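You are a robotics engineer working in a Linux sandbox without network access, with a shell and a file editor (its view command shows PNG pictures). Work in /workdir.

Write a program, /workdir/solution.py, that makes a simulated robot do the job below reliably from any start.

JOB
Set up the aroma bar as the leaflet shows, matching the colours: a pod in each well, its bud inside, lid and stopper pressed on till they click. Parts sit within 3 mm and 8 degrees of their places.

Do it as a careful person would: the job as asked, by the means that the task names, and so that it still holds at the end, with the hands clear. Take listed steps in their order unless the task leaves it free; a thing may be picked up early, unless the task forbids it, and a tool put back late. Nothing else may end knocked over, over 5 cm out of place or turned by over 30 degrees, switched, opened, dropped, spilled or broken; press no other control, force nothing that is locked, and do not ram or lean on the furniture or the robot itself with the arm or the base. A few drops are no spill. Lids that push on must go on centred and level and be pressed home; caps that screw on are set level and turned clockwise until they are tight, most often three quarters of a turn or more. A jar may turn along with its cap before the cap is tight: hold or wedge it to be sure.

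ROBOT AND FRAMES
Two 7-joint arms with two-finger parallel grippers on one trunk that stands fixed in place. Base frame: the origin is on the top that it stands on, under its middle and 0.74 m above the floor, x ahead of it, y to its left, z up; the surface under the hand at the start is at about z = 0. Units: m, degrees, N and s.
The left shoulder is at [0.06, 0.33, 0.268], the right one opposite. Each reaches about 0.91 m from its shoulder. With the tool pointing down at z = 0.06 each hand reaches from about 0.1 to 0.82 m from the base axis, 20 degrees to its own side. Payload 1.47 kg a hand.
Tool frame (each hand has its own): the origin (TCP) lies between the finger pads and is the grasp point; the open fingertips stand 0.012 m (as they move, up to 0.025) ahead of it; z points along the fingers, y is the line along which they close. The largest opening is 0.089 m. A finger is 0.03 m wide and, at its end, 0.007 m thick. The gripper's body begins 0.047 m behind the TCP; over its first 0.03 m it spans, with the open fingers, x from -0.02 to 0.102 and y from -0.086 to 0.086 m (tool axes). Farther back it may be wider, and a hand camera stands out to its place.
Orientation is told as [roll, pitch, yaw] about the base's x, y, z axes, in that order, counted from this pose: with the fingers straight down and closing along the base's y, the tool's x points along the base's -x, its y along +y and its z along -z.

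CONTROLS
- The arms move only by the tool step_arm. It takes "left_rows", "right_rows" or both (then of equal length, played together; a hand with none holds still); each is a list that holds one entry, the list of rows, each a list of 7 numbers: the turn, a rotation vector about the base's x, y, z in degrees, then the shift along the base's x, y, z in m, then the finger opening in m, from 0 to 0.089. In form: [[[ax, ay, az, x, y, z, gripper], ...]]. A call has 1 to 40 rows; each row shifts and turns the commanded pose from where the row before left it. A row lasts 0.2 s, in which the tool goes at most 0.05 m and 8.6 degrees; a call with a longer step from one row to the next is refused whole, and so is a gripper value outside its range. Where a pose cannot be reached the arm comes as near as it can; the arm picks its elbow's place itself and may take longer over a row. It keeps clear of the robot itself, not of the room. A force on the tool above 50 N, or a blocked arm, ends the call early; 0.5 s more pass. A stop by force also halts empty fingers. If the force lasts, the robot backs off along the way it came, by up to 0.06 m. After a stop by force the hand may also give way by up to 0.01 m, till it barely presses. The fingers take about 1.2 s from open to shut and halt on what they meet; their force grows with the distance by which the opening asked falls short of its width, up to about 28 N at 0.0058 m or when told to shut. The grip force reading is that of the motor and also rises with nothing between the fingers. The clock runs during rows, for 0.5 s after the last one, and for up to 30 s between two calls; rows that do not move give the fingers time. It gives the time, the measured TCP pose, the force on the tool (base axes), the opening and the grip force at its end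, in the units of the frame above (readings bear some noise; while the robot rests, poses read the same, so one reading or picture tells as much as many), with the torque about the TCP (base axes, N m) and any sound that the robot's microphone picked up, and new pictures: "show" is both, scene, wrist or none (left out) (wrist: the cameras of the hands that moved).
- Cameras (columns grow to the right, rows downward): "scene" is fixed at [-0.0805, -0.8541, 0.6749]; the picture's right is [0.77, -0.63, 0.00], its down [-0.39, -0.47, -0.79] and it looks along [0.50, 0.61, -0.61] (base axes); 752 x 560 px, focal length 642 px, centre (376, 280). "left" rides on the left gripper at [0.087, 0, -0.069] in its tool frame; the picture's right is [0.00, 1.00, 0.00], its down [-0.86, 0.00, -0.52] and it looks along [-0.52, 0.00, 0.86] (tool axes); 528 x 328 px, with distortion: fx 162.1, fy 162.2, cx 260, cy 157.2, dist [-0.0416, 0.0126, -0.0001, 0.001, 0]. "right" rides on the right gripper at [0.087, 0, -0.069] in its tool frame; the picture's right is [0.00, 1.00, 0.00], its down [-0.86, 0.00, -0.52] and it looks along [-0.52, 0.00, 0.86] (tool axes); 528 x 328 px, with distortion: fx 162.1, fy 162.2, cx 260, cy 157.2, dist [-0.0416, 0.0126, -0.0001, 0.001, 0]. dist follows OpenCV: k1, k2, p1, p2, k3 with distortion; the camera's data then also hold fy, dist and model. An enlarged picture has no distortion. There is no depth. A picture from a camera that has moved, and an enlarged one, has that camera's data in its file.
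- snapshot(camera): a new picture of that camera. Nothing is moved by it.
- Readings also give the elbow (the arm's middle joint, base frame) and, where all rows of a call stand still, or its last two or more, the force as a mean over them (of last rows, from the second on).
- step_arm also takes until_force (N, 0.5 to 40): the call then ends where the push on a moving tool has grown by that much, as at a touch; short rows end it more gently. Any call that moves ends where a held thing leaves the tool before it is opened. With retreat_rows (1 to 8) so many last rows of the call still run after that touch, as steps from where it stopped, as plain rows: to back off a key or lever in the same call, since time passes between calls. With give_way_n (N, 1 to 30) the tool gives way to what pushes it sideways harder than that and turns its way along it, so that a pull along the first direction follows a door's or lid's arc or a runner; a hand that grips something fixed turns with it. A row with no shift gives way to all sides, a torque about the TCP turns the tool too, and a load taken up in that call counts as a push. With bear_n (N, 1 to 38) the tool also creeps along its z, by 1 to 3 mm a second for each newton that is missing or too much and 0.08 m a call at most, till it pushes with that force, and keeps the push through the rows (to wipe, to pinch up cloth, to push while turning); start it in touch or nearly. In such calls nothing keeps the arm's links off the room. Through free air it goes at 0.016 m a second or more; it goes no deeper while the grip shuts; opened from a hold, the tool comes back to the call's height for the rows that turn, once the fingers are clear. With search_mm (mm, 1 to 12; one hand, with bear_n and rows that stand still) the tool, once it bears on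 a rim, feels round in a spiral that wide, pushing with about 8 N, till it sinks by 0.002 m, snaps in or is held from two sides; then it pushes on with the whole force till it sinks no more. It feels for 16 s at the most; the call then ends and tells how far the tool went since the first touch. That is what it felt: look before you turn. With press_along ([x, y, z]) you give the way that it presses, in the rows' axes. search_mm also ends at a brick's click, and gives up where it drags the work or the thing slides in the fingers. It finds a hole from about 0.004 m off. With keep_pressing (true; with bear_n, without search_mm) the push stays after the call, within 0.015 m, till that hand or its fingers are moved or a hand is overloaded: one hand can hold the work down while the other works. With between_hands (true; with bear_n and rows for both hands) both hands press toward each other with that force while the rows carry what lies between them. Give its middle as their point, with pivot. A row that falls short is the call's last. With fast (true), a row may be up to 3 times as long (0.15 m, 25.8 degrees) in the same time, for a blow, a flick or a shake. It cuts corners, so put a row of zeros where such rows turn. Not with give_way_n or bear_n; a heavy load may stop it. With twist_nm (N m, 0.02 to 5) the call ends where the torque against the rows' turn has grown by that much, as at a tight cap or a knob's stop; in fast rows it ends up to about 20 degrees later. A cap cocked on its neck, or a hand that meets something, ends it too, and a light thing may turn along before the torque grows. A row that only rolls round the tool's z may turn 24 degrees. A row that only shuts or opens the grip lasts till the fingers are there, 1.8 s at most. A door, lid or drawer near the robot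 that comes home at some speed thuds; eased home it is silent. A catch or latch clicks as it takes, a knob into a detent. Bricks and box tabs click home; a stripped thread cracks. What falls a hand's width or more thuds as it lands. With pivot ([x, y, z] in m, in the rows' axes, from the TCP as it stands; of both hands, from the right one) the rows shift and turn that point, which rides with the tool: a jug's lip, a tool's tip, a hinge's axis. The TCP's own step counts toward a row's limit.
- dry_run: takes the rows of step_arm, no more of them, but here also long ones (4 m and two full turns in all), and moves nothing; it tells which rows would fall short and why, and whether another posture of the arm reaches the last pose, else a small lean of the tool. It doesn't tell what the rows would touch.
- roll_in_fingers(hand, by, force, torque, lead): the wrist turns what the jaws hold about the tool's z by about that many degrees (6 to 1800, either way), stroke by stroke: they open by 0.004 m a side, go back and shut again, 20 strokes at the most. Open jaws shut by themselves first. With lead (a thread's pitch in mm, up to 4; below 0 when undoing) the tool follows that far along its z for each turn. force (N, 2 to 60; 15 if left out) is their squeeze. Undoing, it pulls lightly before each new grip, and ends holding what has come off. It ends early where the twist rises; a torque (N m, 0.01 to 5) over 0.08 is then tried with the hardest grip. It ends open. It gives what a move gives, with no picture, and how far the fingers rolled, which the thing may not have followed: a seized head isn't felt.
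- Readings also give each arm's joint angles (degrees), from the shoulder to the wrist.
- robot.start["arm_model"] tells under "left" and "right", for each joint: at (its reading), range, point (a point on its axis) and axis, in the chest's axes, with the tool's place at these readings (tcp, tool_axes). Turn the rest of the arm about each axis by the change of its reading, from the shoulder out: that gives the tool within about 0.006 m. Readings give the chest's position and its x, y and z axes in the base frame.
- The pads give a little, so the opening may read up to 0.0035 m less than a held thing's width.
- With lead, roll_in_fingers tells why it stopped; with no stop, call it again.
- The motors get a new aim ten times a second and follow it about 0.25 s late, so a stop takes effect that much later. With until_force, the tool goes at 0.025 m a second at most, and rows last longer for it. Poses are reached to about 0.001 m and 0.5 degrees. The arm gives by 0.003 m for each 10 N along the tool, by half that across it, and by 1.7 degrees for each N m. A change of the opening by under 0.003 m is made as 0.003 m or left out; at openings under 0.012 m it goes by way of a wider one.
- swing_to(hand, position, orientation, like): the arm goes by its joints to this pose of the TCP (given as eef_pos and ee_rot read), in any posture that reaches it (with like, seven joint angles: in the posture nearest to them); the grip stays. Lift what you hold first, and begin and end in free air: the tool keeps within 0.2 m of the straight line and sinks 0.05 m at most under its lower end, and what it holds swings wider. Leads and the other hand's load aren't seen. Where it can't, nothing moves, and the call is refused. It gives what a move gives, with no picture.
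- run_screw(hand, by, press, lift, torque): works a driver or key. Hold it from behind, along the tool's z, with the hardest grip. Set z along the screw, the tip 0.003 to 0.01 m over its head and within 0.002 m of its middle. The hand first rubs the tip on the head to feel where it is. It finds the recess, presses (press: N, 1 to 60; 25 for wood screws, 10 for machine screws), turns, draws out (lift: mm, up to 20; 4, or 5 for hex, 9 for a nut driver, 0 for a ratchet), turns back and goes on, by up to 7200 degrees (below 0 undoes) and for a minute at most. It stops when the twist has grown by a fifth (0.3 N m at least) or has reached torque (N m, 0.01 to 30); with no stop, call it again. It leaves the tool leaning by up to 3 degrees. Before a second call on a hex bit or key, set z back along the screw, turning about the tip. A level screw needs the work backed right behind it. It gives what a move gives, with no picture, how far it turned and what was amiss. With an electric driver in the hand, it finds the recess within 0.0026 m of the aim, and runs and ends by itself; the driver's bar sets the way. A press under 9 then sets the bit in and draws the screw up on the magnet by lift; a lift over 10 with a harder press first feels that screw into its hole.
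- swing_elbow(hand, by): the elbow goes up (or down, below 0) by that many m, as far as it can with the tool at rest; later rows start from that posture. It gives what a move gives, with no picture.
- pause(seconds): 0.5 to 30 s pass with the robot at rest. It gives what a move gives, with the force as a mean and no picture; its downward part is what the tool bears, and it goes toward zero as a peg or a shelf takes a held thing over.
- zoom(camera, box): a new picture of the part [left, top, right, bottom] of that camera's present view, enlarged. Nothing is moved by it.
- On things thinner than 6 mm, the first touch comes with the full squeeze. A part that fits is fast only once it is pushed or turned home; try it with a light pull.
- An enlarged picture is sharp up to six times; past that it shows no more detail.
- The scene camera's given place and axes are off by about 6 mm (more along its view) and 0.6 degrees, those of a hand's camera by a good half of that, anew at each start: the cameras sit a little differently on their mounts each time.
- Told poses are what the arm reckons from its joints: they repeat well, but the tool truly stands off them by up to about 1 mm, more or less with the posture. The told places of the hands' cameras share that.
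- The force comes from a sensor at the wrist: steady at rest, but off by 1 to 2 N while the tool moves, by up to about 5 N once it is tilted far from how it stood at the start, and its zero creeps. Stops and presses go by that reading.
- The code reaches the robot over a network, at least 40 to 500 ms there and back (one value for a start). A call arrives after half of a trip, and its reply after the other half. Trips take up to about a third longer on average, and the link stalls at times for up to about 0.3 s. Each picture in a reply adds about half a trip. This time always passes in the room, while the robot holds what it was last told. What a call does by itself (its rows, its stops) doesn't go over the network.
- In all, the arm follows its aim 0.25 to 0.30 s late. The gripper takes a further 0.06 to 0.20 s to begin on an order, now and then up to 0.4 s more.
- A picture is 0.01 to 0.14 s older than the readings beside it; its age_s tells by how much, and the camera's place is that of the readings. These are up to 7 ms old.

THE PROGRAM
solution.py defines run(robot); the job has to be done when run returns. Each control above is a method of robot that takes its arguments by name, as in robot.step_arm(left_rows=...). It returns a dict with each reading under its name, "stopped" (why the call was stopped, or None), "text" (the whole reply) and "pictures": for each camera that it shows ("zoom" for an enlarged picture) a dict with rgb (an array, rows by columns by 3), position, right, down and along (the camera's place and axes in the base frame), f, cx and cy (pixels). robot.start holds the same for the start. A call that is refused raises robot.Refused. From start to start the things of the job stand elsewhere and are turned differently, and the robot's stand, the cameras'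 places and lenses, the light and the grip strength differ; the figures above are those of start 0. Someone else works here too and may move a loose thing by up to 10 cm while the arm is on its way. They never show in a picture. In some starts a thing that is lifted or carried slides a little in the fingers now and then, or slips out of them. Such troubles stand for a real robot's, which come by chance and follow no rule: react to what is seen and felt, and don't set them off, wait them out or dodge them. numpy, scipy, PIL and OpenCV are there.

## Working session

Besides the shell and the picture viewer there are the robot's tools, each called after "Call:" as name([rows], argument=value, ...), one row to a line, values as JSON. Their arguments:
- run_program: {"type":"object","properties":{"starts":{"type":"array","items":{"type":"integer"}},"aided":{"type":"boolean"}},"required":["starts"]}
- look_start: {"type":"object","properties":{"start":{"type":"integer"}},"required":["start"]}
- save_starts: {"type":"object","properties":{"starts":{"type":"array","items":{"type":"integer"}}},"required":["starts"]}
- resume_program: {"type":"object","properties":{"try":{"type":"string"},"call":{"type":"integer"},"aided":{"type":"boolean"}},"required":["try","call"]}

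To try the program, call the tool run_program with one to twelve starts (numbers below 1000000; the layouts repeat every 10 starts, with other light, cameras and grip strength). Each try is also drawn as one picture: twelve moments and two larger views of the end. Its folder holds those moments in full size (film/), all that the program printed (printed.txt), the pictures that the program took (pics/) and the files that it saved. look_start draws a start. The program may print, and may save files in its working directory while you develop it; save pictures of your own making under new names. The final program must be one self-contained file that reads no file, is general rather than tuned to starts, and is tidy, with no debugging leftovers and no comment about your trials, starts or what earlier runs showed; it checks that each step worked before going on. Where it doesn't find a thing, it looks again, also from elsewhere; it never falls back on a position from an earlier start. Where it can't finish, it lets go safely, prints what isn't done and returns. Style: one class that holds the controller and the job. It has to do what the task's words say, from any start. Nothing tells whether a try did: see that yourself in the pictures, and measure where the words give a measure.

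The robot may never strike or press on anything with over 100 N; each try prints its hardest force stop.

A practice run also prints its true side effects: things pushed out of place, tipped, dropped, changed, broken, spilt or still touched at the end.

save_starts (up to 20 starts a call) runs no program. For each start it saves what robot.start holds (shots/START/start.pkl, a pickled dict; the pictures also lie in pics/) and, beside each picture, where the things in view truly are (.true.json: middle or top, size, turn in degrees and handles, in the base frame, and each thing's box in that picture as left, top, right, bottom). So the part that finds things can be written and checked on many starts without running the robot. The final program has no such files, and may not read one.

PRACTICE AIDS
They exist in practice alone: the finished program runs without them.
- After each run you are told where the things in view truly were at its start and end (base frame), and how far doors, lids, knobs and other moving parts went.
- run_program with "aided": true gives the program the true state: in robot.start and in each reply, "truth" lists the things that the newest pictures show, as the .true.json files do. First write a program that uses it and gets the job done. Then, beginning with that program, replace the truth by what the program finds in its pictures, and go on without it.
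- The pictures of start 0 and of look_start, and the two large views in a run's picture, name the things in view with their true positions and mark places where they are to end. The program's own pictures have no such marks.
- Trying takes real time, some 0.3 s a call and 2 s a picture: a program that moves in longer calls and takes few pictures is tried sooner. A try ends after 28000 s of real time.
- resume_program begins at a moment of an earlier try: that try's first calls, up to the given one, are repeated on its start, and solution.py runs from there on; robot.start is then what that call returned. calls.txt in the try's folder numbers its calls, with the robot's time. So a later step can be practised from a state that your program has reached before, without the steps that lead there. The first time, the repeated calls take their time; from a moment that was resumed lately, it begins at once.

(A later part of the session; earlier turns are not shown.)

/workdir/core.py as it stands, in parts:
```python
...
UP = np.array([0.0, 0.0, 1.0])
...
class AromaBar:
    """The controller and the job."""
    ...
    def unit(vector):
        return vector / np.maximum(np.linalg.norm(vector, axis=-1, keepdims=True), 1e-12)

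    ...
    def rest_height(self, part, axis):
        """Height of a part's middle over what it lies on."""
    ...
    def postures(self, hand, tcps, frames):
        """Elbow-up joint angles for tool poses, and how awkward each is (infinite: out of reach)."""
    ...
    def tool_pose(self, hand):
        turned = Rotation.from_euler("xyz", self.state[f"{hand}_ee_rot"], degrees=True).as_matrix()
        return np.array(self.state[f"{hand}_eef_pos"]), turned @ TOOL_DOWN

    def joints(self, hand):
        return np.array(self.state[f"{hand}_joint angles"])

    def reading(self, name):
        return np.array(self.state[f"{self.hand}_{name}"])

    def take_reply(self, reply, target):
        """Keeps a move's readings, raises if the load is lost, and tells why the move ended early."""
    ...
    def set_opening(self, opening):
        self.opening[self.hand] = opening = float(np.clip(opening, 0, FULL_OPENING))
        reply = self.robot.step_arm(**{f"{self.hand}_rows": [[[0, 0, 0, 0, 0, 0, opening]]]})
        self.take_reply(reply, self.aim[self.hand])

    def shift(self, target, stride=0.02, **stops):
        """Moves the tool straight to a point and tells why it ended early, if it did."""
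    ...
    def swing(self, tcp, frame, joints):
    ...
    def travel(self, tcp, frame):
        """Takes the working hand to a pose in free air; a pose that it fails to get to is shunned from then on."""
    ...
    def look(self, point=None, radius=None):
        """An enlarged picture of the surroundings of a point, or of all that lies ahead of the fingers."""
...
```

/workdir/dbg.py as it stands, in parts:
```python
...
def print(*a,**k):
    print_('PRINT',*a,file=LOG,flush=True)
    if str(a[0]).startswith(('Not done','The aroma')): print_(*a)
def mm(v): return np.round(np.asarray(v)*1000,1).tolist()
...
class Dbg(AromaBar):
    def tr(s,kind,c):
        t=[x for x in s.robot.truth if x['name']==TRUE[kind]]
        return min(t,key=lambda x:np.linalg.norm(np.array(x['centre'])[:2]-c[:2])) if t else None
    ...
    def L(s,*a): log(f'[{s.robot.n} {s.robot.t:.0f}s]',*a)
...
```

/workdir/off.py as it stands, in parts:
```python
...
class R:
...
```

```bash
cd /workdir && cat > T3.py <<'E'
class T(Dbg):
    def goto(s,*poses,step=0.035):
        rows=[]
        for tcp,fr,op in poses:
            rv=np.degrees(Rotation.from_matrix(fr@s.fr.T).as_rotvec());d=tcp-s.p
            n=int(max(1,np.ceil(np.linalg.norm(rv)/8.4),np.ceil(np.linalg.norm(d)/step)))
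            rows+=[[*(rv/n),*(d/n),op]]*n;s.p,s.fr=tcp,fr
        for k in range(0,len(rows),40):
            r=s.robot.step_arm(left_rows=[np.array(rows[k:k+40]).tolist()]);s.state.update(r)
            if r['stopped']:
                s.p,s.fr=s.tool_pose('left');s.goto(poses[-1]) if 'left the tool' in r['stopped'] else None;break
    def get(s,kind,c): t=s.tr(kind,c);return np.array(t['centre']),t
    def run(s):
        s.hand='left';s.p,s.fr=s.tool_pose('left');P=np.array([.43,.30,.024]);F=s.tool_frame;rng=np.random.default_rng(int(abs(s.joints('right').sum())*10))
        s.shift(np.r_[s.p[:2],0.3]);s.travel(np.array([.45,.1,.25]),F(180));s.robot.snapshot(camera='left');s.p,s.fr=s.tool_pose('left')
        c,_=s.get('pod',np.array([.483,.161]));b,bt=s.get('bud',np.array([.457,-.04]));h=0.018*UP
        s.goto((c+0.1*UP,F(180),.08),(c+h,F(180),.08),(c+h,F(180),.045));s.goto((c+0.05*UP,F(180),.045),(P+0.05*UP,F(180),.045),(P+h,F(180),.045));s.goto((P+h,F(180),.08),(P+0.12*UP,F(180),.08))
        for it in range(32):
            v=it%4;yaw=(bt['yaw']-90)%180+90
            tp,sp={0:(0,0),1:(0,0),2:(30,30),3:(0,20)}[v]
            spot=np.array([0,0,.0187]) if v!=2 else np.array([-0.004,0,.0205])
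            f=F(yaw,tp);t=b-f@spot
            s.goto((t+0.09*UP,f,.04),(t+0.02*UP,f,.04));s.goto((t,f,.04),step=0.008);s.goto((t,f,.0205))
            s.goto((t+0.09*UP,f,.0205),(P+0.1*UP,F(180,sp),.0205));s.robot.snapshot(camera='left')
            c,_=s.get('pod',P);b,bt=s.get('bud',s.p);f=F(180,sp);gf=s.reading('grip_force');off=b-s.p
            goal=np.r_[c[:2]+rng.uniform(-.001,.001,2),.048+{0:.0075,1:.0075,2:.001,3:.005}[v]]
            s.goto((goal-off+0.015*UP,f,.0205));s.goto((goal-off,f,.0205),step=0.005);wf=s.reading('wrist_force')
            op=.032 if v==0 else .0245
            s.goto((s.p,f,op));s.goto((s.p+0.05*UP,f,op))
            b,bt=s.get('bud',c);c,_=s.get('pod',P);s.L('DROP',v,'z',b[2],bt['tilt'],mm(b-c)[:2],'gf',gf,wf,'pod',c[2])
            if b[2]>0.02:
                f=F(90,-55);spot=np.array([0,0,.0215])-0.008*f[2];t=c-f@spot
                s.goto((t+0.06*UP,f,.08),(t,f,.08));s.goto((t,f,.045))
                g=F(90,62);Q=np.array([.43,.40,.036])
                s.goto((t+0.03*UP,f,.045),(Q+0.015*UP-F(90,20)@spot,F(90,20),.045),(Q-g@spot,g,.045));s.goto((s.p+0.04*UP,g,.045))
                t=P-f@spot;s.goto((t+0.04*UP,f,.045),(t+.005*UP,f,.045));s.goto((t,f,.045),(t,f,.045),(t,f,.08),(t+0.07*UP,f,.08),(P+[0,.07,.17],F(180),.08))
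            else: s.goto((P+[0,.07,.17],F(180),.08))
            s.robot.snapshot(camera='left');b,bt=s.get('bud',P)
            if b[2]>0.0145 or np.linalg.norm((b-P)[:2])<0.06:
                s.L('bad bud',bt);s.goto((np.array([.42,0,.25]),F(180),.08));s.robot.snapshot(camera='left');b,bt=s.get('bud',np.array([.457,-.04]))
                if b[1]>0: return
JOB=T
E
cat core.py dbg.py T3.py > solution.py
```

```text
(no output)
```

Call:
run_program(starts=[0,10], aided=true)

```text
start 0: the program ran to its end; ended at 729 s after 578 calls; force stops 1, the hardest at 70 N; side effects: none; picture: runs/023_start0/film.png
truly, at the start (base frame, m): aroma plinth middle [0.259, -0.128, 0.014], turned -50.0 degrees; sample bud middle [0.463, -0.154, 0.014], turned -7.0 degrees; aroma pod middle [0.579, 0.163, 0.024], turned 42.0 degrees; sample bud middle [0.457, -0.04, 0.014], turned 5.0 degrees; aroma pod middle [0.483, 0.161, 0.024], turned 82.0 degrees; sample bud middle [0.46, -0.097, 0.014], turned 17.0 degrees; pod lid middle [0.259, -0.542, 0.007], turned 14.0 degrees; pod stopper middle [0.28, -0.424, 0.011], turned 68.0 degrees; pod lid middle [0.322, -0.348, 0.007], turned 71.0 degrees; pod stopper middle [0.483, -0.553, 0.011], turned 145.0 degrees; pod lid middle [0.449, -0.453, 0.007], turned -104.0 degrees; pod stopper middle [0.446, -0.234, 0.011], turned 177.0 degrees; stopper block middle [0.455, -0.315, 0.008], turned -90.0 degrees; leaflet middle [0.641, -0.158, 0.133], turned -93.0 degrees; sample dish middle [0.459, -0.097, 0.006], turned -87.0 degrees; flower tin middle [0.69, 0.21, 0.023], turned -118.0 degrees
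truly, at the end (base frame, m): aroma plinth middle [0.259, -0.128, 0.014], turned -50.0 degrees; aroma pod middle [0.189, 0.075, 0.024], turned -90.0 degrees; sample bud middle [0.463, -0.154, 0.014], turned -7.0 degrees; aroma pod middle [0.579, 0.163, 0.024], turned 42.0 degrees; sample bud middle [0.431, 0.294, 0.026], turned -168.0 degrees; aroma pod middle [0.43, 0.301, 0.024], turned 79.0 degrees; sample bud middle [0.46, -0.097, 0.014], turned 17.0 degrees; pod lid middle [0.259, -0.542, 0.007], turned 14.0 degrees; pod stopper middle [0.28, -0.424, 0.011], turned 68.0 degrees; pod lid middle [0.322, -0.348, 0.007], turned 71.0 degrees; pod stopper middle [0.483, -0.553, 0.011], turned 145.0 degrees; pod lid middle [0.449, -0.453, 0.007], turned -104.0 degrees; pod stopper middle [0.446, -0.234, 0.011], turned 177.0 degrees; stopper block middle [0.455, -0.315, 0.008], turned -90.0 degrees; leaflet middle [0.641, -0.158, 0.133], turned -93.0 degrees; sample dish middle [0.459, -0.097, 0.006], turned -87.0 degrees

start 10: the program ran to its end; ended at 788 s after 399 calls; force stops 109, the hardest at 138 N; side effects: aroma bud orange on the floor; picture: runs/023_start10/film.png
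truly, at the start (base frame, m): aroma plinth middle [0.259, -0.128, 0.014], turned -50.0 degrees; aroma pod middle [0.189, 0.075, 0.024], turned -90.0 degrees; sample bud middle [0.463, -0.155, 0.014], turned -7.0 degrees; aroma pod middle [0.579, 0.162, 0.024], turned 42.0 degrees; sample bud middle [0.457, -0.041, 0.014], turned 5.0 degrees; aroma pod middle [0.483, 0.161, 0.024], turned 82.0 degrees; sample bud middle [0.46, -0.097, 0.014], turned 17.0 degrees; pod lid middle [0.259, -0.542, 0.007], turned 14.0 degrees; pod stopper middle [0.28, -0.424, 0.011], turned 68.0 degrees; pod lid middle [0.322, -0.348, 0.007], turned 71.0 degrees; pod stopper middle [0.483, -0.553, 0.011], turned 145.0 degrees; pod lid middle [0.449, -0.453, 0.007], turned -104.0 degrees; pod stopper middle [0.446, -0.235, 0.011], turned 177.0 degrees; stopper block middle [0.455, -0.315, 0.008], turned -90.0 degrees; sample dish middle [0.459, -0.098, 0.006], turned -87.0 degrees; leaflet middle [0.641, -0.158, 0.133], turned -93.0 degrees
truly, at the end (base frame, m): aroma plinth middle [0.259, -0.128, 0.014], turned -50.0 degrees; aroma pod middle [0.189, 0.075, 0.024], turned -90.0 degrees; sample bud middle [0.463, -0.155, 0.014], turned -7.0 degrees; aroma pod middle [0.579, 0.162, 0.024], turned 42.0 degrees; aroma pod middle [0.427, 0.301, 0.024], turned 80.0 degrees; sample bud middle [0.46, -0.097, 0.014], turned 17.0 degrees; pod lid middle [0.259, -0.542, 0.007], turned 14.0 degrees; pod stopper middle [0.28, -0.424, 0.011], turned 68.0 degrees; pod lid middle [0.322, -0.348, 0.007], turned 71.0 degrees; pod stopper middle [0.483, -0.553, 0.011], turned 145.0 degrees; pod lid middle [0.449, -0.453, 0.007], turned -104.0 degrees; pod stopper middle [0.446, -0.235, 0.011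], turned 177.0 degrees; flower tin middle [0.67, 0.31, 0.023], turned -125.0 degrees; flower tin middle [0.69, 0.21, 0.023], turned -118.0 degrees; stopper block middle [0.455, -0.315, 0.008], turned -90.0 degrees; vape box middle [0.67, 0.66, 0.011], turned -56.0 degrees
```

```bash
cd /workdir; cut -c1-170 runs/023_start0/log.txt | head -50; cut -c1-170 runs/023_start10/log.txt | head -50
```

```text
[15 28s] DROP 0 z 0.026 0 [-1.0, 2.0] gf 2.2 [0.1 0.  0.3] pod 0.024
[31 62s] DROP 1 z 0.027 22 [0.0, 8.0] gf 1.6 [-0.4  0.2  2.5] pod 0.024
[47 96s] DROP 2 z 0.026 120 [-2.0, -4.0] gf 2.1 [-0.3 -0.2  0.2] pod 0.024
  [50] SHORT ['left hand out of reach, approached as far as the arm can: row 13 (row 13: joint 1, 6 at its end (1 is at the shoulder); short by 0.003 m and 4.0 degrees)']
  [52] STOP stopped in row 15 (left hand): the force on the tool passed its limit at 70 N (the readings are from [([0.4284, 0.2735, 0.0835], 0.0547, 25.6), ([0.4052, -0.4
[54 115s] bad bud {'name': 'sample bud', 'centre': [0.431, 0.294, 0.026], 'size': [0.036, 0.023, 0.02], 'yaw': -168.0, 'tilt': 120, 'foot_top_z': [0.011, 0.041]}
  [55] SHORT ['left hand out of reach, approached as far as the arm can: row 10 (row 10: joint 6, 7 at its end (1 is at the shoulder); short by 0.013 m and 0.0 degrees)']
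  [57] SHORT ['left hand out of reach, approached as far as the arm can: row 1 (row 1: joint 6, 7 at its end (1 is at the shoulder); short by 0.028 m and 3.0 degrees)']
  [60] SHORT ['left hand out of reach, approached as far as the arm can: row 2 (row 2: joint 6, 7 at its end (1 is at the shoulder); short by 0.031 m and 0.0 degrees)']
  [62] SHORT ['left hand out of reach, approached as far as the arm can: row 1 (row 1: joint 6, 7 at its end (1 is at the shoulder); short by 0.012 m and 0.0 degrees)']
  [65] SHORT ['left hand out of reach, approached as far as the arm can: row 1 (row 1: joint 6, 7 at its end (1 is at the shoulder); short by 0.005 m and 0.0 degrees)']
[65 129s] DROP 3 z 0.026 120 [1.0, -7.0] gf 0.1 [0.2 0.3 0.1] pod 0.024
  [66] SHORT ['left hand out of reach, approached as far as the arm can: row 1 (row 1: joint 6, 7 at its end (1 is at the shoulder); short by 0.003 m and 4.0 degrees)']
  [68] SHORT ['left hand out of reach, approached as far as the arm can: row 1 (row 1: joint 6, 7 at its end (1 is at the shoulder); short by 0.026 m and 0.0 degrees)']
  [69] SHORT ['left hand out of reach, approached as far as the arm can: row 1 (row 1: joint 6, 7 at its end (1 is at the shoulder); short by 0.016 m and 0.0 degrees)']
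  [70] SHORT ['left hand out of reach, approached as far as the arm can: row 1 (row 1: joint 6, 7 at its end (1 is at the shoulder); short by 0.01 m and 8.0 degrees)']
  [71] SHORT ['left hand out of reach, approached as far as the arm can: row 4 (row 4: joint 6, 7 at its end (1 is at the shoulder); short by 0.024 m and 0.0 degrees)']
[72 137s] bad bud {'name': 'sample bud', 'centre': [0.431, 0.294, 0.026], 'size': [0.036, 0.023, 0.02], 'yaw': -168.0, 'tilt': 120, 'foot_top_z': [0.011, 0.041]}
  [73] SHORT ['left hand out of reach, approached as far as the arm can: row 1 (row 1: joint 6, 7 at its end (1 is at the shoulder); short by 0.032 m and 0.0 degrees)']
  [75] SHORT ['left hand out of reach, approached as far as the arm can: row 1 (row 1: joint 6, 7 at its end (1 is at the shoulder); short by 0.022 m and 3.0 degrees)']
  [78] SHORT ['left hand out of reach, approached as far as the arm can: row 1 (row 1: joint 6, 7 at its end (1 is at the shoulder); short by 0.006 m and 0.0 degrees)']
  [80] SHORT ['left hand out of reach, approached as far as the arm can: row 1 (row 1: joint 6, 7 at its end (1 is at the shoulder); short by 0.012 m and 0.0 degrees)']
  [83] SHORT ['left hand out of reach, approached as far as the arm can: row 1 (row 1: joint 6, 7 at its end (1 is at the shoulder); short by 0.006 m and 0.0 degrees)']
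[83 149s] DROP 0 z 0.026 120 [1.0, -7.0] gf 0.1 [ 0.   0.1 -0.2] pod 0.024
  [84] SHORT ['left hand out of reach, approached as far as the arm can: row 3 (row 3: joint 6, 7 at its end (1 is at the shoulder); short by 0.007 m and 8.0 degrees)']
  [86] SHORT ['left hand out of reach, approached as far as the arm can: row 1 (row 1: joint 6, 7 at its end (1 is at the shoulder); short by 0.026 m and 0.0 degrees)']
  [87] SHORT ['left hand out of reach, approached as far as the arm can: row 1 (row 1: joint 6, 7 at its end (1 is at the shoulder); short by 0.017 m and 0.0 degrees)']
  [88] SHORT ['left hand out of reach, approached as far as the arm can: row 1 (row 1: joint 6, 7 at its end (1 is at the shoulder); short by 0.01 m and 8.0 degrees)']
  [89] SHORT ['left hand out of reach, approached as far as the arm can: row 4 (row 4: joint 6, 7 at its end (1 is at the shoulder); short by 0.025 m and 0.0 degrees)']
[90 157s] bad bud {'name': 'sample bud', 'centre': [0.431, 0.294, 0.026], 'size': [0.036, 0.023, 0.02], 'yaw': -168.0, 'tilt': 120, 'foot_top_z': [0.011, 0.041]}
  [91] SHORT ['left hand out of reach, approached as far as the arm can: row 1 (row 1: joint 6, 7 at its end (1 is at the shoulder); short by 0.032 m and 0.0 degrees)']
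  [93] SHORT ['left hand out of reach, approached as far as the arm can: row 1 (row 1: joint 6, 7 at its end (1 is at the shoulder); short by 0.022 m and 2.0 degrees)']
  [96] SHORT ['left hand out of reach, approached as far as the arm can: row 1 (row 1: joint 6, 7 at its end (1 is at the shoulder); short by 0.006 m and 0.0 degrees)']
  [98] SHORT ['left hand out of reach, approached as far as the arm can: row 1 (row 1: joint 6, 7 at its end (1 is at the shoulder); short by 0.018 m and 0.0 degrees)']
  [101] SHORT ['left hand out of reach, approached as far as the arm can: row 1 (row 1: joint 6, 7 at its end (1 is at the shoulder); short by 0.006 m and 0.0 degrees)']
[101 169s] DROP 1 z 0.026 120 [1.0, -7.0] gf 0.1 [0.3 0.4 0.1] pod 0.024
  [102] SHORT ['left hand out of reach, approached as far as the arm can: row 1 (row 1: joint 6, 7 at its end (1 is at the shoulder); short by 0.004 m and 4.0 degrees)']
  [104] SHORT ['left hand out of reach, approached as far as the arm can: row 1 (row 1: joint 6, 7 at its end (1 is at the shoulder); short by 0.027 m and 0.0 degrees)']
  [105] SHORT ['left hand out of reach, approached as far as the arm can: row 1 (row 1: joint 6, 7 at its end (1 is at the shoulder); short by 0.017 m and 0.0 degrees)']
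  [106] SHORT ['left hand out of reach, approached as far as the arm can: row 1 (row 1: joint 6, 7 at its end (1 is at the shoulder); short by 0.01 m and 8.0 degrees)']
  [107] SHORT ['left hand out of reach, approached as far as the arm can: row 4 (row 4: joint 6, 7 at its end (1 is at the shoulder); short by 0.025 m and 0.0 degrees)']
[108 177s] bad bud {'name': 'sample bud', 'centre': [0.431, 0.294, 0.026], 'size': [0.036, 0.023, 0.02], 'yaw': -168.0, 'tilt': 120, 'foot_top_z': [0.011, 0.041]}
  [109] SHORT ['left hand out of reach, approached as far as the arm can: row 1 (row 1: joint 6, 7 at its end (1 is at the shoulder); short by 0.032 m and 0.0 degrees)']
  [111] SHORT ['left hand out of reach, approached as far as the arm can: row 4 (row 4: joint 6, 7 at its end (1 is at the shoulder); short by 0.034 m and 7.0 degrees)']
  [114] SHORT ['left hand out of reach, approached as far as the arm can: row 2 (row 2: joint 6, 7 at its end (1 is at the shoulder); short by 0.029 m and 0.0 degrees)']
  [116] SHORT ['left hand out of reach, approached as far as the arm can: row 2 (row 2: joint 6, 7 at its end (1 is at the shoulder); short by 0.01 m and 0.0 degrees)']
  [119] SHORT ['left hand out of reach, approached as far as the arm can: row 2 (row 2: joint 6, 7 at its end (1 is at the shoulder); short by 0.026 m and 0.0 degrees)']
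[119 189s] DROP 2 z 0.026 120 [1.0, -7.0] gf 0.1 [0.1 0.2 0.4] pod 0.024
  [120] SHORT ['left hand out of reach, approached as far as the arm can: row 2 (row 2: joint 6, 7 at its end (1 is at the shoulder); short by 0.005 m and 6.0 degrees)']
  [122] SHORT ['left hand out of reach, approached as far as the arm can: row 1 (row 1: joint 6, 7 at its end (1 is at the shoulder); short by 0.021 m and 0.0 degrees)']
[15 29s] DROP 0 z 0.026 60 [1.0, 3.0] gf 1.9 [-0.2 -0.1  0.1] pod 0.024
[31 62s] DROP 1 z 0.026 120 [-4.0, 6.0] gf 1.3 [-0.7  0.1  1.5] pod 0.024
[47 96s] DROP 2 z 0.026 0 [-3.0, 2.0] gf 2.2 [-0.2  0.1  0.4] pod 0.024
[63 129s] DROP 3 z 0.027 144 [1.0, 8.0] gf 0.9 [-0.7  0.6  1.9] pod 0.024
[79 163s] DROP 0 z 0.026 60 [-3.0, -5.0] gf 1.4 [-2.  -0.6  9.2] pod 0.024
[95 197s] DROP 1 z 0.026 60 [-1.0, -5.0] gf 1.8 [-1.9 -0.1  6.4] pod 0.024
  [99] heard thud [[-0.4, 0.0, -0.1], [0.6, -0.1, 0.3]]
  [103] STOP stopped in row 7 (left hand): the force on the tool passed its limit at 138 N (the readings are from [([0.4824, 0.3525, 0.0253], 0.0436, 0.1), ([0.3635, -0.2
  [104] STOP stopped in row 4 (left hand): the force on the tool passed its limit at 75 N (the readings are from  [([0.4828, 0.3541, 0.0258], 0.036, 1.0), ([0.3635, -0.28
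  [105] STOP stopped in row 2 (left hand): the force on the tool passed its limit at 62 N (the readings are from  [([0.4849, 0.3576, 0.0271], 0.0204, 1.6), ([0.3635, -0.2
  [106] STOP stopped in row 2 (left hand): the force on the tool passed its limit at 50 N (the readings are from  [([0.4839, 0.3577, 0.0271], 0.02, 0.0), ([0.3635, -0.286
  [108] SHORT ['left hand out of reach, approached as far as the arm can: row 22 (row 22: the arm is stretched; short by 0.026 m and 1.0 degrees)']
  [111] SHORT ['left hand out of reach, approached as far as the arm can: row 1 (row 1: the arm is stretched; short by 0.01 m and 0.0 degrees)']
[111 233s] DROP 2 z -0.73 60 [274.0, -10.0] gf 0.0 [-0.6  0.   0.5] pod 0.024
  [114] STOP stopped in row 3 (left hand): the force on the tool passed its limit at 104 N (the readings are from [([0.4811, 0.3677, 0.0207], 0.064, 0.1), ([0.3635, -0.28
  [115] STOP stopped in row 3 (left hand): the force on the tool passed its limit at 77 N (the readings are from  [([0.4824, 0.3709, 0.0246], 0.04, 2.2), ([0.3635, -0.286
  [116] STOP stopped in row 2 (left hand): the force on the tool passed its limit at 65 N (the readings are from  [([0.4839, 0.3746, 0.0262], 0.0172, 2.2), ([0.3635, -0.2
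  [117] STOP stopped in row 2 (left hand): the force on the tool passed its limit at 64 N (the readings are from  [([0.4841, 0.3761, 0.0258], 0.0112, 2.0), ([0.3635, -0.2
  [119] SHORT ['left hand out of reach, approached as far as the arm can: row 22 (row 22: the arm is stretched; short by 0.031 m and 1.0 degrees)']
  [122] SHORT ['left hand out of reach, approached as far as the arm can: row 1 (row 1: the arm is stretched; short by 0.01 m and 0.0 degrees)']
[122 253s] DROP 3 z -0.73 60 [274.0, -10.0] gf 2.0 [-0.1 -0.1 -0.3] pod 0.024
  [125] STOP stopped in row 2 (left hand): the force on the tool passed its limit at 50 N (the readings are from  [([0.4787, 0.3679, 0.0201], 0.0668, 0.0), ([0.3635, -0.2
  [126] STOP stopped in row 4 (left hand): the force on the tool passed its limit at 72 N (the readings are from  [([0.4825, 0.3698, 0.0253], 0.0364, 0.6), ([0.3635, -0.2
  [127] STOP stopped in row 2 (left hand): the force on the tool passed its limit at 87 N (the readings are from  [([0.4824, 0.3692, 0.0257], 0.0192, 2.7), ([0.3635, -0.2
  [128] STOP stopped in row 2 (left hand): the force on the tool passed its limit at 62 N (the readings are from  [([0.4825, 0.372, 0.0261], 0.014, 0.1), ([0.3635, -0.286
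  [130] SHORT ['left hand out of reach, approached as far as the arm can: row 20 (row 20: the arm is stretched; short by 0.012 m and 0.0 degrees)']
  [133] SHORT ['left hand out of reach, approached as far as the arm can: row 1 (row 1: the arm is stretched; short by 0.01 m and 0.0 degrees)']
[133 275s] DROP 0 z -0.73 60 [274.0, -10.0] gf 0.1 [-0.3 -0.3 -0.1] pod 0.024
  [134] STOP stopped in row 21 (left hand): the force on the tool passed its limit at 83 N (the readings are from [([0.4841, 0.3756, 0.0123], 0.0796, 0.1), ([0.3635, -0.2
  [136] STOP stopped in row 2 (left hand): the force on the tool passed its limit at 62 N (the readings are from  [([0.4837, 0.3783, 0.0208], 0.06, 7.3), ([0.3634, -0.286
  [137] STOP stopped in row 3 (left hand): the force on the tool passed its limit at 74 N (the readings are from  [([0.4836, 0.3826, 0.0245], 0.036, 1.9), ([0.3635, -0.28
  [138] STOP stopped in row 2 (left hand): the force on the tool passed its limit at 69 N (the readings are from  [([0.4839, 0.3857, 0.0255], 0.0212, 2.3), ([0.3635, -0.2
  [139] STOP stopped in row 2 (left hand): the force on the tool passed its limit at 80 N (the readings are from  [([0.4845, 0.3869, 0.0255], 0.02, 0.1), ([0.3635, -0.286
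  [141] SHORT ['left hand out of reach, approached as far as the arm can: row 20 (row 20: the arm is stretched; short by 0.011 m and 0.0 degrees)']
  [144] SHORT ['left hand out of reach, approached as far as the arm can: row 1 (row 1: the arm is stretched; short by 0.011 m and 0.0 degrees)']
[144 295s] DROP 1 z -0.73 60 [274.0, -10.0] gf 0.1 [-0.2  0.   0.2] pod 0.024
  [145] STOP stopped in row 21 (left hand): the force on the tool passed its limit at 62 N (the readings are from [([0.4803, 0.3725, 0.0162], 0.0772, 0.0), ([0.3635, -0.2
  [147] STOP stopped in row 3 (left hand): the force on the tool passed its limit at 64 N (the readings are from  [([0.484, 0.372, 0.0239], 0.0368, 1.1), ([0.3634, -0.286
  [148] STOP stopped in row 4 (left hand): the force on the tool passed its limit at 69 N (the readings are from  [([0.4836, 0.373, 0.024], 0.0372, 0.2), ([0.3635, -0.286
  [149] STOP stopped in row 2 (left hand): the force on the tool passed its limit at 62 N (the readings are from  [([0.4846, 0.3753, 0.0249], 0.028, 2.6), ([0.3634, -0.28
  [150] STOP stopped in row 2 (left hand): the force on the tool passed its limit at 70 N (the readings are from  [([0.4849, 0.378, 0.0256], 0.0156, 0.0), ([0.3634, -0.28
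  [152] SHORT ['left hand out of reach, approached as far as the arm can: row 22 (row 22: the arm is stretched; short by 0.028 m and 1.0 degrees)']
  [155] SHORT ['left hand out of reach, approached as far as the arm can: row 1 (row 1: the arm is stretched; short by 0.01 m and 0.0 degrees)']
[155 317s] DROP 2 z -0.73 60 [274.0, -10.0] gf 0.0 [-0.5 -0.2  0. ] pod 0.024
  [158] STOP stopped in row 3 (left hand): the force on the tool passed its limit at 56 N (the readings are from  [([0.4767, 0.3637, 0.0237], 0.0484, 0.0), ([0.3635, -0.2
  [159] STOP stopped in row 4 (left hand): the force on the tool passed its limit at 64 N (the readings are from  [([0.4802, 0.3681, 0.0252], 0.0356, 0.2), ([0.3635, -0.2
  [160] STOP stopped in row 2 (left hand): the force on the tool passed its limit at 61 N (the readings are from  [([0.4817, 0.3715, 0.0261], 0.0156, 3.0), ([0.3635, -0.2
  [161] STOP stopped in row 2 (left hand): the force on the tool passed its limit at 65 N (the readings are from  [([0.4817, 0.3699, 0.0259], 0.0148, 0.0), ([0.3635, -0.2
  [163] SHORT ['left hand out of reach, approached as far as the arm can: row 22 (row 22: the arm is stretched; short by 0.031 m and 1.0 degrees)']
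  [166] SHORT ['left hand out of reach, approached as far as the arm can: row 1 (row 1: the arm is stretched; short by 0.01 m and 0.0 degrees)']
```

```bash
cd /workdir; sed -n 113,120p runs/022_start0/calls.txt; sed -n '342,350p' runs/022_start0/calls.txt; cat > T2.py <<'E'
class T(Dbg):
    def st(s,t):
        s.look(s.c,0.04);b=s.tr('bud',s.c);p=s.tr('pod',s.c)
        s.L(t,mm(s.reading('eef_pos')),s.reading('ee_rot'),s.reading('width'),s.reading('grip_force'),s.reading('wrist_force'),'bud',b['centre'],b['tilt'],b['yaw'],b['foot_top_z'],'pod',p['centre']);return np.array(b['centre']),np.array(p['centre'])
    def run(s):
        s.hand='right';s.c=np.array([.328,-.192,.06])
        s.st('start');s.set_opening(0.0245);s.st('open')
JOB=T
E
cat core.py dbg.py T2.py > solution.py
```

```text
113 171.3 s swing_to
114 173.0 s swing_to
115 173.2 s zoom
116 174.5 s swing_to
117 174.7 s zoom
118 176.5 s swing_to
119 176.7 s zoom
120 178.6 s step_arm
342 497.7 s step_arm
343 499.7 s step_arm
344 501.5 s swing_to
345 501.7 s zoom
346 502.0 s zoom
347 503.1 s step_arm
348 508.4 s step_arm
349 509.8 s step_arm
350 510.9 s step_arm
```

Call:
resume_program(try="022_start0", call=348, aided=true)

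```text
start 0: the program ran to its end; ended at 511 s after 5 calls; force stops 0; side effects: aroma pod purple is still touched; picture: runs/024_start0/film.png
truly, at the start (base frame, m): aroma plinth middle [0.259, -0.128, 0.014], turned -50.0 degrees; sample bud middle [0.463, -0.154, 0.014], turned -7.0 degrees; aroma pod middle [0.579, 0.163, 0.024], turned 42.0 degrees; sample bud middle [0.457, -0.04, 0.014], turned 5.0 degrees; aroma pod middle [0.483, 0.161, 0.024], turned 82.0 degrees; sample bud middle [0.46, -0.097, 0.014], turned 17.0 degrees; pod lid middle [0.259, -0.542, 0.007], turned 14.0 degrees; pod stopper middle [0.28, -0.424, 0.011], turned 68.0 degrees; pod lid middle [0.322, -0.348, 0.007], turned 71.0 degrees; pod stopper middle [0.483, -0.553, 0.011], turned 145.0 degrees; pod lid middle [0.449, -0.453, 0.007], turned -104.0 degrees; pod stopper middle [0.446, -0.234, 0.011], turned 177.0 degrees; stopper block middle [0.455, -0.315, 0.008], turned -90.0 degrees; leaflet middle [0.641, -0.158, 0.133], turned -93.0 degrees; sample dish middle [0.459, -0.097, 0.006], turned -87.0 degrees; flower tin middle [0.69, 0.21, 0.023], turned -118.0 degrees
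truly, at the end (base frame, m): aroma plinth middle [0.259, -0.128, 0.014], turned -50.0 degrees; aroma pod middle [0.208, -0.046, 0.042], turned -120.0 degrees; aroma pod middle [0.269, -0.119, 0.042], turned 117.0 degrees; sample bud middle [0.266, -0.118, 0.044], turned -48.0 degrees; aroma pod middle [0.33, -0.192, 0.042], turned 130.0 degrees; sample bud middle [0.325, -0.184, 0.052], turned 142.0 degrees; pod lid middle [0.259, -0.542, 0.007], turned 14.0 degrees; pod stopper middle [0.28, -0.424, 0.011], turned 68.0 degrees; pod lid middle [0.322, -0.348, 0.007], turned 71.0 degrees; pod stopper middle [0.483, -0.553, 0.011], turned 145.0 degrees; pod lid middle [0.449, -0.453, 0.007], turned -104.0 degrees; pod stopper middle [0.446, -0.234, 0.011], turned 177.0 degrees; sample dish middle [0.459, -0.097, 0.006], turned -87.0 degrees; stopper block middle [0.455, -0.315, 0.008], turned -90.0 degrees; leaflet middle [0.641, -0.158, 0.133], turned -93.0 degrees; scrap tray middle [0.4, 0.81, 0.011], turned -90.0 degrees
```

```bash
cd /workdir && cut -c1-450 runs/024_start0/log.txt; python3 off.py 24 0 100 2 1
```

```text
[1 0s] start [329.5, -192.8, 90.9] [  0.    0.1 -50. ] 0.0209 6.4 [-0.3 -0.8  0.2] bud [0.33, -0.193, 0.072] 120 -59.0 [0.057, 0.087] pod [0.33, -0.192, 0.042]
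[3 510s] open [329.6, -192.8, 91.1] [  0.    0.1 -49.9] 0.0248 0.1 [ 0.1 -0.7  0.1] bud [0.325, -0.184, 0.052] 106 142.0 [0.029, 0.076] pod [0.33, -0.192, 0.042]
```

View /workdir/v/o.png

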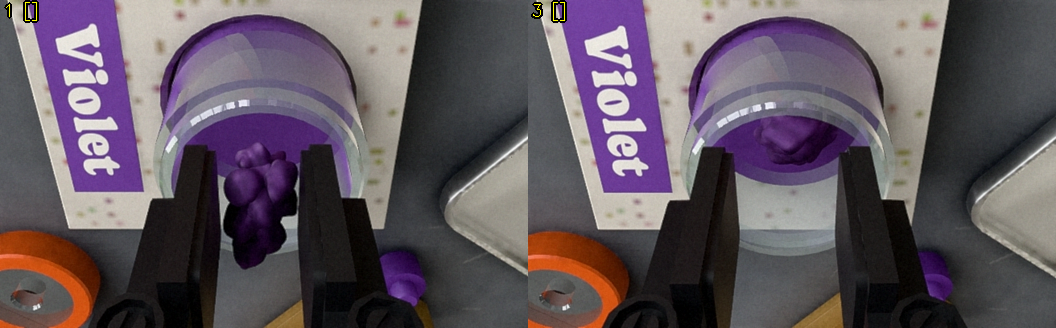

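```bash
cd /workdir && cat > T3.py <<'E'
class T(Dbg):
    def rows(s,poses):
        p,fr=s.aim['left'],s.tool_pose('left')[1];rows=[]
        for t,f in poses:
            rows.append([*np.degrees(Rotation.from_matrix(f@fr.T).as_rotvec()),*(t-p),s.opening['left']]);p,fr=t,f
        e=s.take_reply(s.robot.step_arm(left_rows=[np.array(rows).tolist()],until_force=12),p);assert not e,e
    def get(s,kind,c):
        t=s.tr(kind,c);assert 0<t['centre'][2]<0.2,t
        return np.array(t['centre']),t
    def down(s,t,f,h=0.06,force=6):
        s.swing(t+h*UP,f,s.postures('left',(t+h*UP)[None],f[None])[0][0]);s.shift(t,0.005,until_force=force)
        assert np.linalg.norm(s.reading('eef_pos')-t)<0.006,'blocked'
    def up(s,h=0.07): assert not s.shift(s.aim['left']+h*UP,0.025)
    def run(s):
        s.hand='left';P=np.array([.45,.27,.024]);F=s.tool_frame;rng=np.random.default_rng(int(abs(s.joints('right').sum())*10))
        s.shift(np.r_[s.aim['left'][:2],0.3]);s.travel(np.array([.42,.1,.25]),F(180));s.robot.snapshot(camera='left')
        c,_=s.get('pod',np.array([.483,.161]));b,bt=s.get('bud',np.array([.46,-.097]));h=0.018*UP
        s.down(c+h,F(180));s.set_opening(.045);s.up();s.down(P+h,F(180));s.set_opening(.08);s.up()
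        for it in range(40):
            v=it%4;yaw=(bt['yaw']+90)%180-90
            tp,sp={0:(0,0),1:(0,10),2:(30,30),3:(0,30)}[v]
            spot=np.array([0,0,.0187]) if v!=2 else np.array([-0.004,0,.0205])
            f=F(yaw,tp);s.set_opening(.04);s.down(b-f@spot,f,0.09);s.set_opening(rng.choice([.0205,.0198]));s.up(0.09)
            f=F(rng.uniform(-60,60),sp);t=P+0.1*UP;s.swing(t,f,s.postures('left',t[None],f[None])[0][0]);s.robot.snapshot(camera='left')
            c,_=s.get('pod',P);b,bt=s.get('bud',t);gf=s.reading('grip_force');off=b-t;assert np.linalg.norm(off)<0.03,'lost'
            held=(bt['tilt'],round((bt['yaw']-s.reading('ee_rot')[2]+90)%180-90))
            goal=np.r_[c[:2]+rng.uniform(-.0007,.0007,2),.048+{0:.0075,1:.008,2:.001,3:.004}[v]]
            s.down(goal-off,f,0.02,3);z=s.get('bud',c)[0][2]
            s.set_opening(.032 if v<2 else .0245);s.up(0.06)
            b,bt=s.get('bud',c);c,_=s.get('pod',P);s.L('DROP',v,'z',b[2],bt['tilt'],mm(b-c)[:2],'gf',gf,held,'from',z)
            assert b[2]>0.02,'outside'
            f=F(90,-55);spot=np.array([0,0,.0215])-0.008*f[2];s.set_opening(.08);s.down(c-f@spot,f,0.07);s.set_opening(.045);s.up(0.015)
            ax=f.T@UP;out=s.unit(F(90,35)@ax*[1,1,0]);pod=s.parts[0]
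            at=lambda p,d,e=0.004:(P*[1,1,0]+d*out+(s.rest_height(pod,F(90,p)@ax)+e)*UP-F(90,p)@spot,F(90,p))
            s.rows([at(p,d,0.012) for p,d in zip(np.linspace(-48,25,12),np.linspace(0,0.07,12))]+[at(p,0.07) for p in np.linspace(28,64,10)]+[at(64,d,e) for d,e in zip(np.linspace(0.065,0.02,6),np.linspace(.004,.02,6))])
            s.down(P-f@spot,f,0.03);s.set_opening(.08);s.up()
            t=P+0.08*out+0.13*UP;s.travel(t,F(0));s.robot.snapshot(camera='left');b,bt=s.get('bud',P)
            assert b[2]<0.012 and 0.06<np.linalg.norm((b-P)[:2])<0.25,('bad bud',bt)
JOB=T
E
python3 - <<'E'
from off import *
j=AromaBar(R(0));F=j.tool_frame;print(F(90,35)@F(90,-55).T@UP)
for p in (-55,0,64): print(j.postures('left',np.array([[.45,.3,.04]]),F(90,p)[None]))
E
cat core.py dbg.py T3.py > solution.py
```

```text
[2.22044605e-16 1.00000000e+00 6.32765467e-17]
(array([[ 28.37663882,  26.82664904,   0.        , 125.6682382 ,
        -49.748647  ,  70.78850831, -25.47822759]]), array([0.]))
(array([[ 4.42831904e+00,  6.63960029e+00,  0.00000000e+00,
         1.45381960e+02,  8.82116728e-03,  2.79688133e+01,
        -8.55786729e+01]]), array([0.]))
(array([[ -23.95341403,   29.67481339,    0.        ,  127.29028992,
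          58.30137553,   74.88609264, -158.26512065]]), array([0.]))
```

Call:
run_program(starts=[0,10,20], aided=true)

```text
start 0: the program ran to its end; ended at 40 s after 19 calls; force stops 0; side effects: aroma bud purple is still touched; picture: runs/025_start0/film.png
truly, at the start (base frame, m): aroma plinth middle [0.259, -0.128, 0.014], turned -50.0 degrees; sample bud middle [0.463, -0.154, 0.014], turned -7.0 degrees; aroma pod middle [0.579, 0.163, 0.024], turned 42.0 degrees; sample bud middle [0.457, -0.04, 0.014], turned 5.0 degrees; aroma pod middle [0.483, 0.161, 0.024], turned 82.0 degrees; sample bud middle [0.46, -0.097, 0.014], turned 17.0 degrees; pod lid middle [0.259, -0.542, 0.007], turned 14.0 degrees; pod stopper middle [0.28, -0.424, 0.011], turned 68.0 degrees; pod lid middle [0.322, -0.348, 0.007], turned 71.0 degrees; pod stopper middle [0.483, -0.553, 0.011], turned 145.0 degrees; pod lid middle [0.449, -0.453, 0.007], turned -104.0 degrees; pod stopper middle [0.446, -0.234, 0.011], turned 177.0 degrees; stopper block middle [0.455, -0.315, 0.008], turned -90.0 degrees; leaflet middle [0.641, -0.158, 0.133], turned -93.0 degrees; sample dish middle [0.459, -0.097, 0.006], turned -87.0 degrees; flower tin middle [0.69, 0.21, 0.023], turned -118.0 degrees
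truly, at the end (base frame, m): aroma plinth middle [0.259, -0.128, 0.014], turned -50.0 degrees; sample bud middle [0.463, -0.154, 0.014], turned -7.0 degrees; aroma pod middle [0.579, 0.163, 0.024], turned 42.0 degrees; sample bud middle [0.457, -0.04, 0.014], turned 5.0 degrees; aroma pod middle [0.449, 0.27, 0.024], turned 79.0 degrees; sample bud middle [0.449, 0.27, 0.106], turned -9.0 degrees; pod lid middle [0.259, -0.542, 0.007], turned 14.0 degrees; pod stopper middle [0.28, -0.424, 0.011], turned 68.0 degrees; pod lid middle [0.322, -0.348, 0.007], turned 71.0 degrees; pod stopper middle [0.483, -0.553, 0.011], turned 145.0 degrees; pod lid middle [0.449, -0.453, 0.007], turned -104.0 degrees; pod stopper middle [0.446, -0.234, 0.011], turned 177.0 degrees; flower tin middle [0.67, 0.31, 0.023], turned -125.0 degrees; flower tin middle [0.69, 0.21, 0.023], turned -118.0 degrees; stopper block middle [0.455, -0.315, 0.008], turned -90.0 degrees; sample dish middle [0.459, -0.097, 0.006], turned -87.0 degrees
ABORT Refused('it found no way there; nothing moved')

start 10: the program ran to its end; ended at 64 s after 29 calls; force stops 0; side effects: aroma pod purple is still touched; picture: runs/025_start10/film.png
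truly, at the start (base frame, m): aroma plinth middle [0.259, -0.128, 0.014], turned -50.0 degrees; aroma pod middle [0.189, 0.075, 0.024], turned -90.0 degrees; sample bud middle [0.463, -0.155, 0.014], turned -7.0 degrees; aroma pod middle [0.579, 0.162, 0.024], turned 42.0 degrees; sample bud middle [0.457, -0.041, 0.014], turned 5.0 degrees; aroma pod middle [0.483, 0.161, 0.024], turned 82.0 degrees; sample bud middle [0.46, -0.097, 0.014], turned 17.0 degrees; pod lid middle [0.259, -0.542, 0.007], turned 14.0 degrees; pod stopper middle [0.28, -0.424, 0.011], turned 68.0 degrees; pod lid middle [0.322, -0.348, 0.007], turned 71.0 degrees; pod stopper middle [0.483, -0.553, 0.011], turned 145.0 degrees; pod lid middle [0.449, -0.453, 0.007], turned -104.0 degrees; pod stopper middle [0.446, -0.235, 0.011], turned 177.0 degrees; stopper block middle [0.455, -0.315, 0.008], turned -90.0 degrees; sample dish middle [0.459, -0.098, 0.006], turned -87.0 degrees; leaflet middle [0.641, -0.158, 0.133], turned -93.0 degrees
truly, at the end (base frame, m): aroma plinth middle [0.259, -0.128, 0.014], turned -50.0 degrees; aroma pod middle [0.189, 0.075, 0.024], turned -90.0 degrees; sample bud middle [0.463, -0.155, 0.014], turned -7.0 degrees; aroma pod middle [0.579, 0.162, 0.024], turned 42.0 degrees; sample bud middle [0.457, -0.041, 0.014], turned 5.0 degrees; aroma pod middle [0.449, 0.291, 0.055], turned -73.0 degrees; sample bud middle [0.454, 0.367, 0.01], turned -107.0 degrees; pod lid middle [0.259, -0.542, 0.007], turned 14.0 degrees; pod stopper middle [0.28, -0.424, 0.011], turned 68.0 degrees; pod lid middle [0.322, -0.348, 0.007], turned 71.0 degrees; pod stopper middle [0.483, -0.553, 0.011], turned 145.0 degrees; pod lid middle [0.449, -0.453, 0.007],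 turned -104.0 degrees; pod stopper middle [0.446, -0.235, 0.011], turned 177.0 degrees; flower tin middle [0.67, 0.31, 0.023], turned -125.0 degrees; flower tin middle [0.69, 0.21, 0.023], turned -118.0 degrees; stopper block middle [0.455, -0.315, 0.008], turned -90.0 degrees
ABORT Refused('it found no way there; nothing moved')

start 20: the program ran to its end; ended at 67 s after 29 calls; force stops 0; side effects: aroma pod purple is still touched; picture: runs/025_start20/film.png
truly, at the start (base frame, m): aroma plinth middle [0.259, -0.128, 0.014], turned -50.0 degrees; aroma pod middle [0.189, 0.075, 0.024], turned -90.0 degrees; sample bud middle [0.463, -0.155, 0.014], turned -7.0 degrees; aroma pod middle [0.579, 0.162, 0.024], turned 42.0 degrees; sample bud middle [0.457, -0.041, 0.014], turned 5.0 degrees; aroma pod middle [0.483, 0.161, 0.024], turned 82.0 degrees; sample bud middle [0.46, -0.097, 0.014], turned 17.0 degrees; pod lid middle [0.259, -0.542, 0.007], turned 14.0 degrees; pod stopper middle [0.28, -0.424, 0.011], turned 68.0 degrees; pod lid middle [0.322, -0.348, 0.007], turned 71.0 degrees; pod stopper middle [0.483, -0.553, 0.011], turned 145.0 degrees; pod lid middle [0.449, -0.453, 0.007], turned -104.0 degrees; pod stopper middle [0.446, -0.235, 0.011], turned 177.0 degrees; sample dish middle [0.459, -0.098, 0.006], turned -87.0 degrees; leaflet middle [0.641, -0.158, 0.133], turned -93.0 degrees; flower tin middle [0.69, 0.21, 0.023], turned -118.0 degrees
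truly, at the end (base frame, m): aroma plinth middle [0.259, -0.128, 0.014], turned -50.0 degrees; aroma pod middle [0.189, 0.075, 0.024], turned -90.0 degrees; sample bud middle [0.463, -0.155, 0.014], turned -7.0 degrees; aroma pod middle [0.579, 0.162, 0.024], turned 42.0 degrees; sample bud middle [0.457, -0.041, 0.014], turned 5.0 degrees; aroma pod middle [0.45, 0.29, 0.055], turned -74.0 degrees; sample bud middle [0.475, 0.384, 0.01], turned -28.0 degrees; pod lid middle [0.259, -0.542, 0.007], turned 14.0 degrees; pod stopper middle [0.28, -0.424, 0.011], turned 68.0 degrees; pod lid middle [0.322, -0.348, 0.007], turned 71.0 degrees; pod stopper middle [0.483, -0.553, 0.011], turned 145.0 degrees; pod lid middle [0.449, -0.453, 0.007], turned -104.0 degrees; pod stopper middle [0.446, -0.235, 0.011], turned 177.0 degrees; flower tin middle [0.67, 0.31, 0.023], turned -125.0 degrees; flower tin middle [0.69, 0.21, 0.023], turned -118.0 degrees; stopper block middle [0.455, -0.315, 0.008], turned -90.0 degrees
ABORT Refused('it found no way there; nothing moved')
```

```bash
cd /workdir; cat runs/025_*/log.txt | grep DROP | cut -d']' -f2- | sort -k2,2n -k4,4n | cut -c1-90 | awk '{print}' ; for f in runs/025_*/log.txt; do grep -v DROP $f | tail -2 | cut -c1-200; done
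```

```text
 DROP 0 z 0.026 0 [2.0, -1.0] gf 2.0 (0, 0) from 0.055
 DROP 0 z 0.026 180 [-4.0, 6.0] gf 1.4 (0, 0) from 0.055
Refused: it found no way there; nothing moved

Refused: it found no way there; nothing moved

Refused: it found no way there; nothing moved
```

```bash
cd /workdir && grep -h REFUSED runs/025_*/log.txt | sed -E 's/(\.[0-9]{3})[0-9]+/\1/g'; grep -h REFUSED runs/0[01]*/log.txt | sed -E 's/(\.[0-9]{3})[0-9]+/\1/g' | cut -c1-250 | head -12; tail -5 runs/025_start0/calls.txt
```

```text
REFUSED swing_to {'hand': 'left', 'position': [0.450, 0.270, 0.093], 'orientation': [0.0, 0.0, -9.332], 'like': [8.740, -1.119, 0.0, 143.018, 0.006, 38.090, 179.404]} it found no way there; nothing moved
REFUSED swing_to {'hand': 'left', 'position': [0.45, 0.252, 0.074], 'orientation': [6.361e-15, -54.999, 90.0], 'like': [34.300, 25.181, 0.0, 120.731, -43.881, 77.498, -28.306]} it found no way there; nothing moved
REFUSED swing_to {'hand': 'left', 'position': [0.45, 0.252, 0.074], 'orientation': [6.361e-15, -54.999, 90.0], 'like': [34.277, 25.201, 0.0, 120.707, -43.887, 77.494, -28.312]} it found no way there; nothing moved
REFUSED swing_to {'hand': 'right', 'position': [0.219, 0.251, 0.100], 'orientation': [1.307, 15.161, -120.212], 'like': [75.750, 25.527, 0.0, 109.780, -10.557, 30.865, 24.550]} it found no way there; nothing moved
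REFUSED swing_to {'hand': 'right', 'position': [0.218, 0.252, 0.099], 'orientation': [-0.257, 14.829, -120.862], 'like': [75.490, 25.494, 0.0, 109.900, -7.687, 30.503, 22.462]} it found no way there; nothing moved
REFUSED swing_to {'hand': 'right', 'position': [0.218, 0.252, 0.099], 'orientation': [-0.257, 14.829, -120.862], 'like': [75.490, 25.494, 0.0, 109.900, -7.687, 30.503, 22.462]} it found no way there; nothing moved
REFUSED swing_to {'hand': 'right', 'position': [0.218, 0.252, 0.099], 'orientation': [-0.257, 14.829, -120.862], 'like': [75.490, 25.494, 0.0, 109.900, -7.687, 30.503, 22.462]} it found no way there; nothing moved
REFUSED swing_to {'hand': 'right', 'position': [0.218, 0.252, 0.099], 'orientation': [-0.257, 14.829, -120.862], 'like': [75.490, 25.494, 0.0, 109.900, -7.687, 30.503, 22.462]} it found no way there; nothing moved
REFUSED swing_to {'hand': 'right', 'position': [0.218, 0.252, 0.099], 'orientation': [-0.257, 14.829, -120.862], 'like': [75.490, 25.494, 0.0, 109.900, -7.687, 30.503, 22.462]} it found no way there; nothing moved
REFUSED swing_to {'hand': 'right', 'position': [0.218, 0.252, 0.099], 'orientation': [-0.257, 14.829, -120.862], 'like': [75.490, 25.494, 0.0, 109.900, -7.687, 30.503, 22.462]} it found no way there; nothing moved
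REFUSED swing_to {'hand': 'right', 'position': [0.218, 0.252, 0.099], 'orientation': [-0.257, 14.829, -120.862], 'like': [75.490, 25.494, 0.0, 109.900, -7.687, 30.503, 22.462]} it found no way there; nothing moved
REFUSED swing_to {'hand': 'right', 'position': [0.186, 0.264, 0.151], 'orientation': [-2.318, 15.742, -73.883], 'like': [75.334, 22.552, 0.0, 104.250, 15.092, 41.749, -41.388]} it found no way there; nothing moved
REFUSED swing_to {'hand': 'right', 'position': [0.191, 0.263, 0.151], 'orientation': [-0.412, 15.800, -81.655], 'like': [75.987, 21.290, 0.0, 106.874, 10.359, 37.772, -29.832]} it found no way there; nothing moved
REFUSED swing_to {'hand': 'right', 'position': [0.191, 0.263, 0.151], 'orientation': [-0.412, 15.800, -81.655], 'like': [75.987, 21.290, 0.0, 106.874, 10.359, 37.772, -29.832]} it found no way there; nothing moved
REFUSED swing_to {'hand': 'right', 'position': [0.191, 0.263, 0.151], 'orientation': [-0.412, 15.800, -81.655], 'like': [75.987, 21.290, 0.0, 106.874, 10.359, 37.772, -29.832]} it found no way there; nothing moved
14 30.4 s step_arm
15 31.7 s step_arm
16 33.3 s step_arm
17 39.9 s swing_to
18 40.1 s snapshot
```

```bash
cd /workdir && python3 - <<'E'
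s=open('T3.py').read()
s=s.replace("yaw=(bt['yaw']+90)%180-90","yaw=(bt['yaw']-90)%180+90").replace("rng.uniform(-60,60)","rng.uniform(120,220)").replace("s.travel(t,F(0))","s.travel(t,F(180))")
s=s.replace("np.linspace(.004,.02,6))])\n","np.linspace(.004,.02,6))])\n            s.rows([at(p,0.01,0.025) for p in np.linspace(57,-55,15)])\n")
open('T3.py','w').write(s)
E
cat core.py dbg.py T3.py > solution.py
```

```text
(no output)
```

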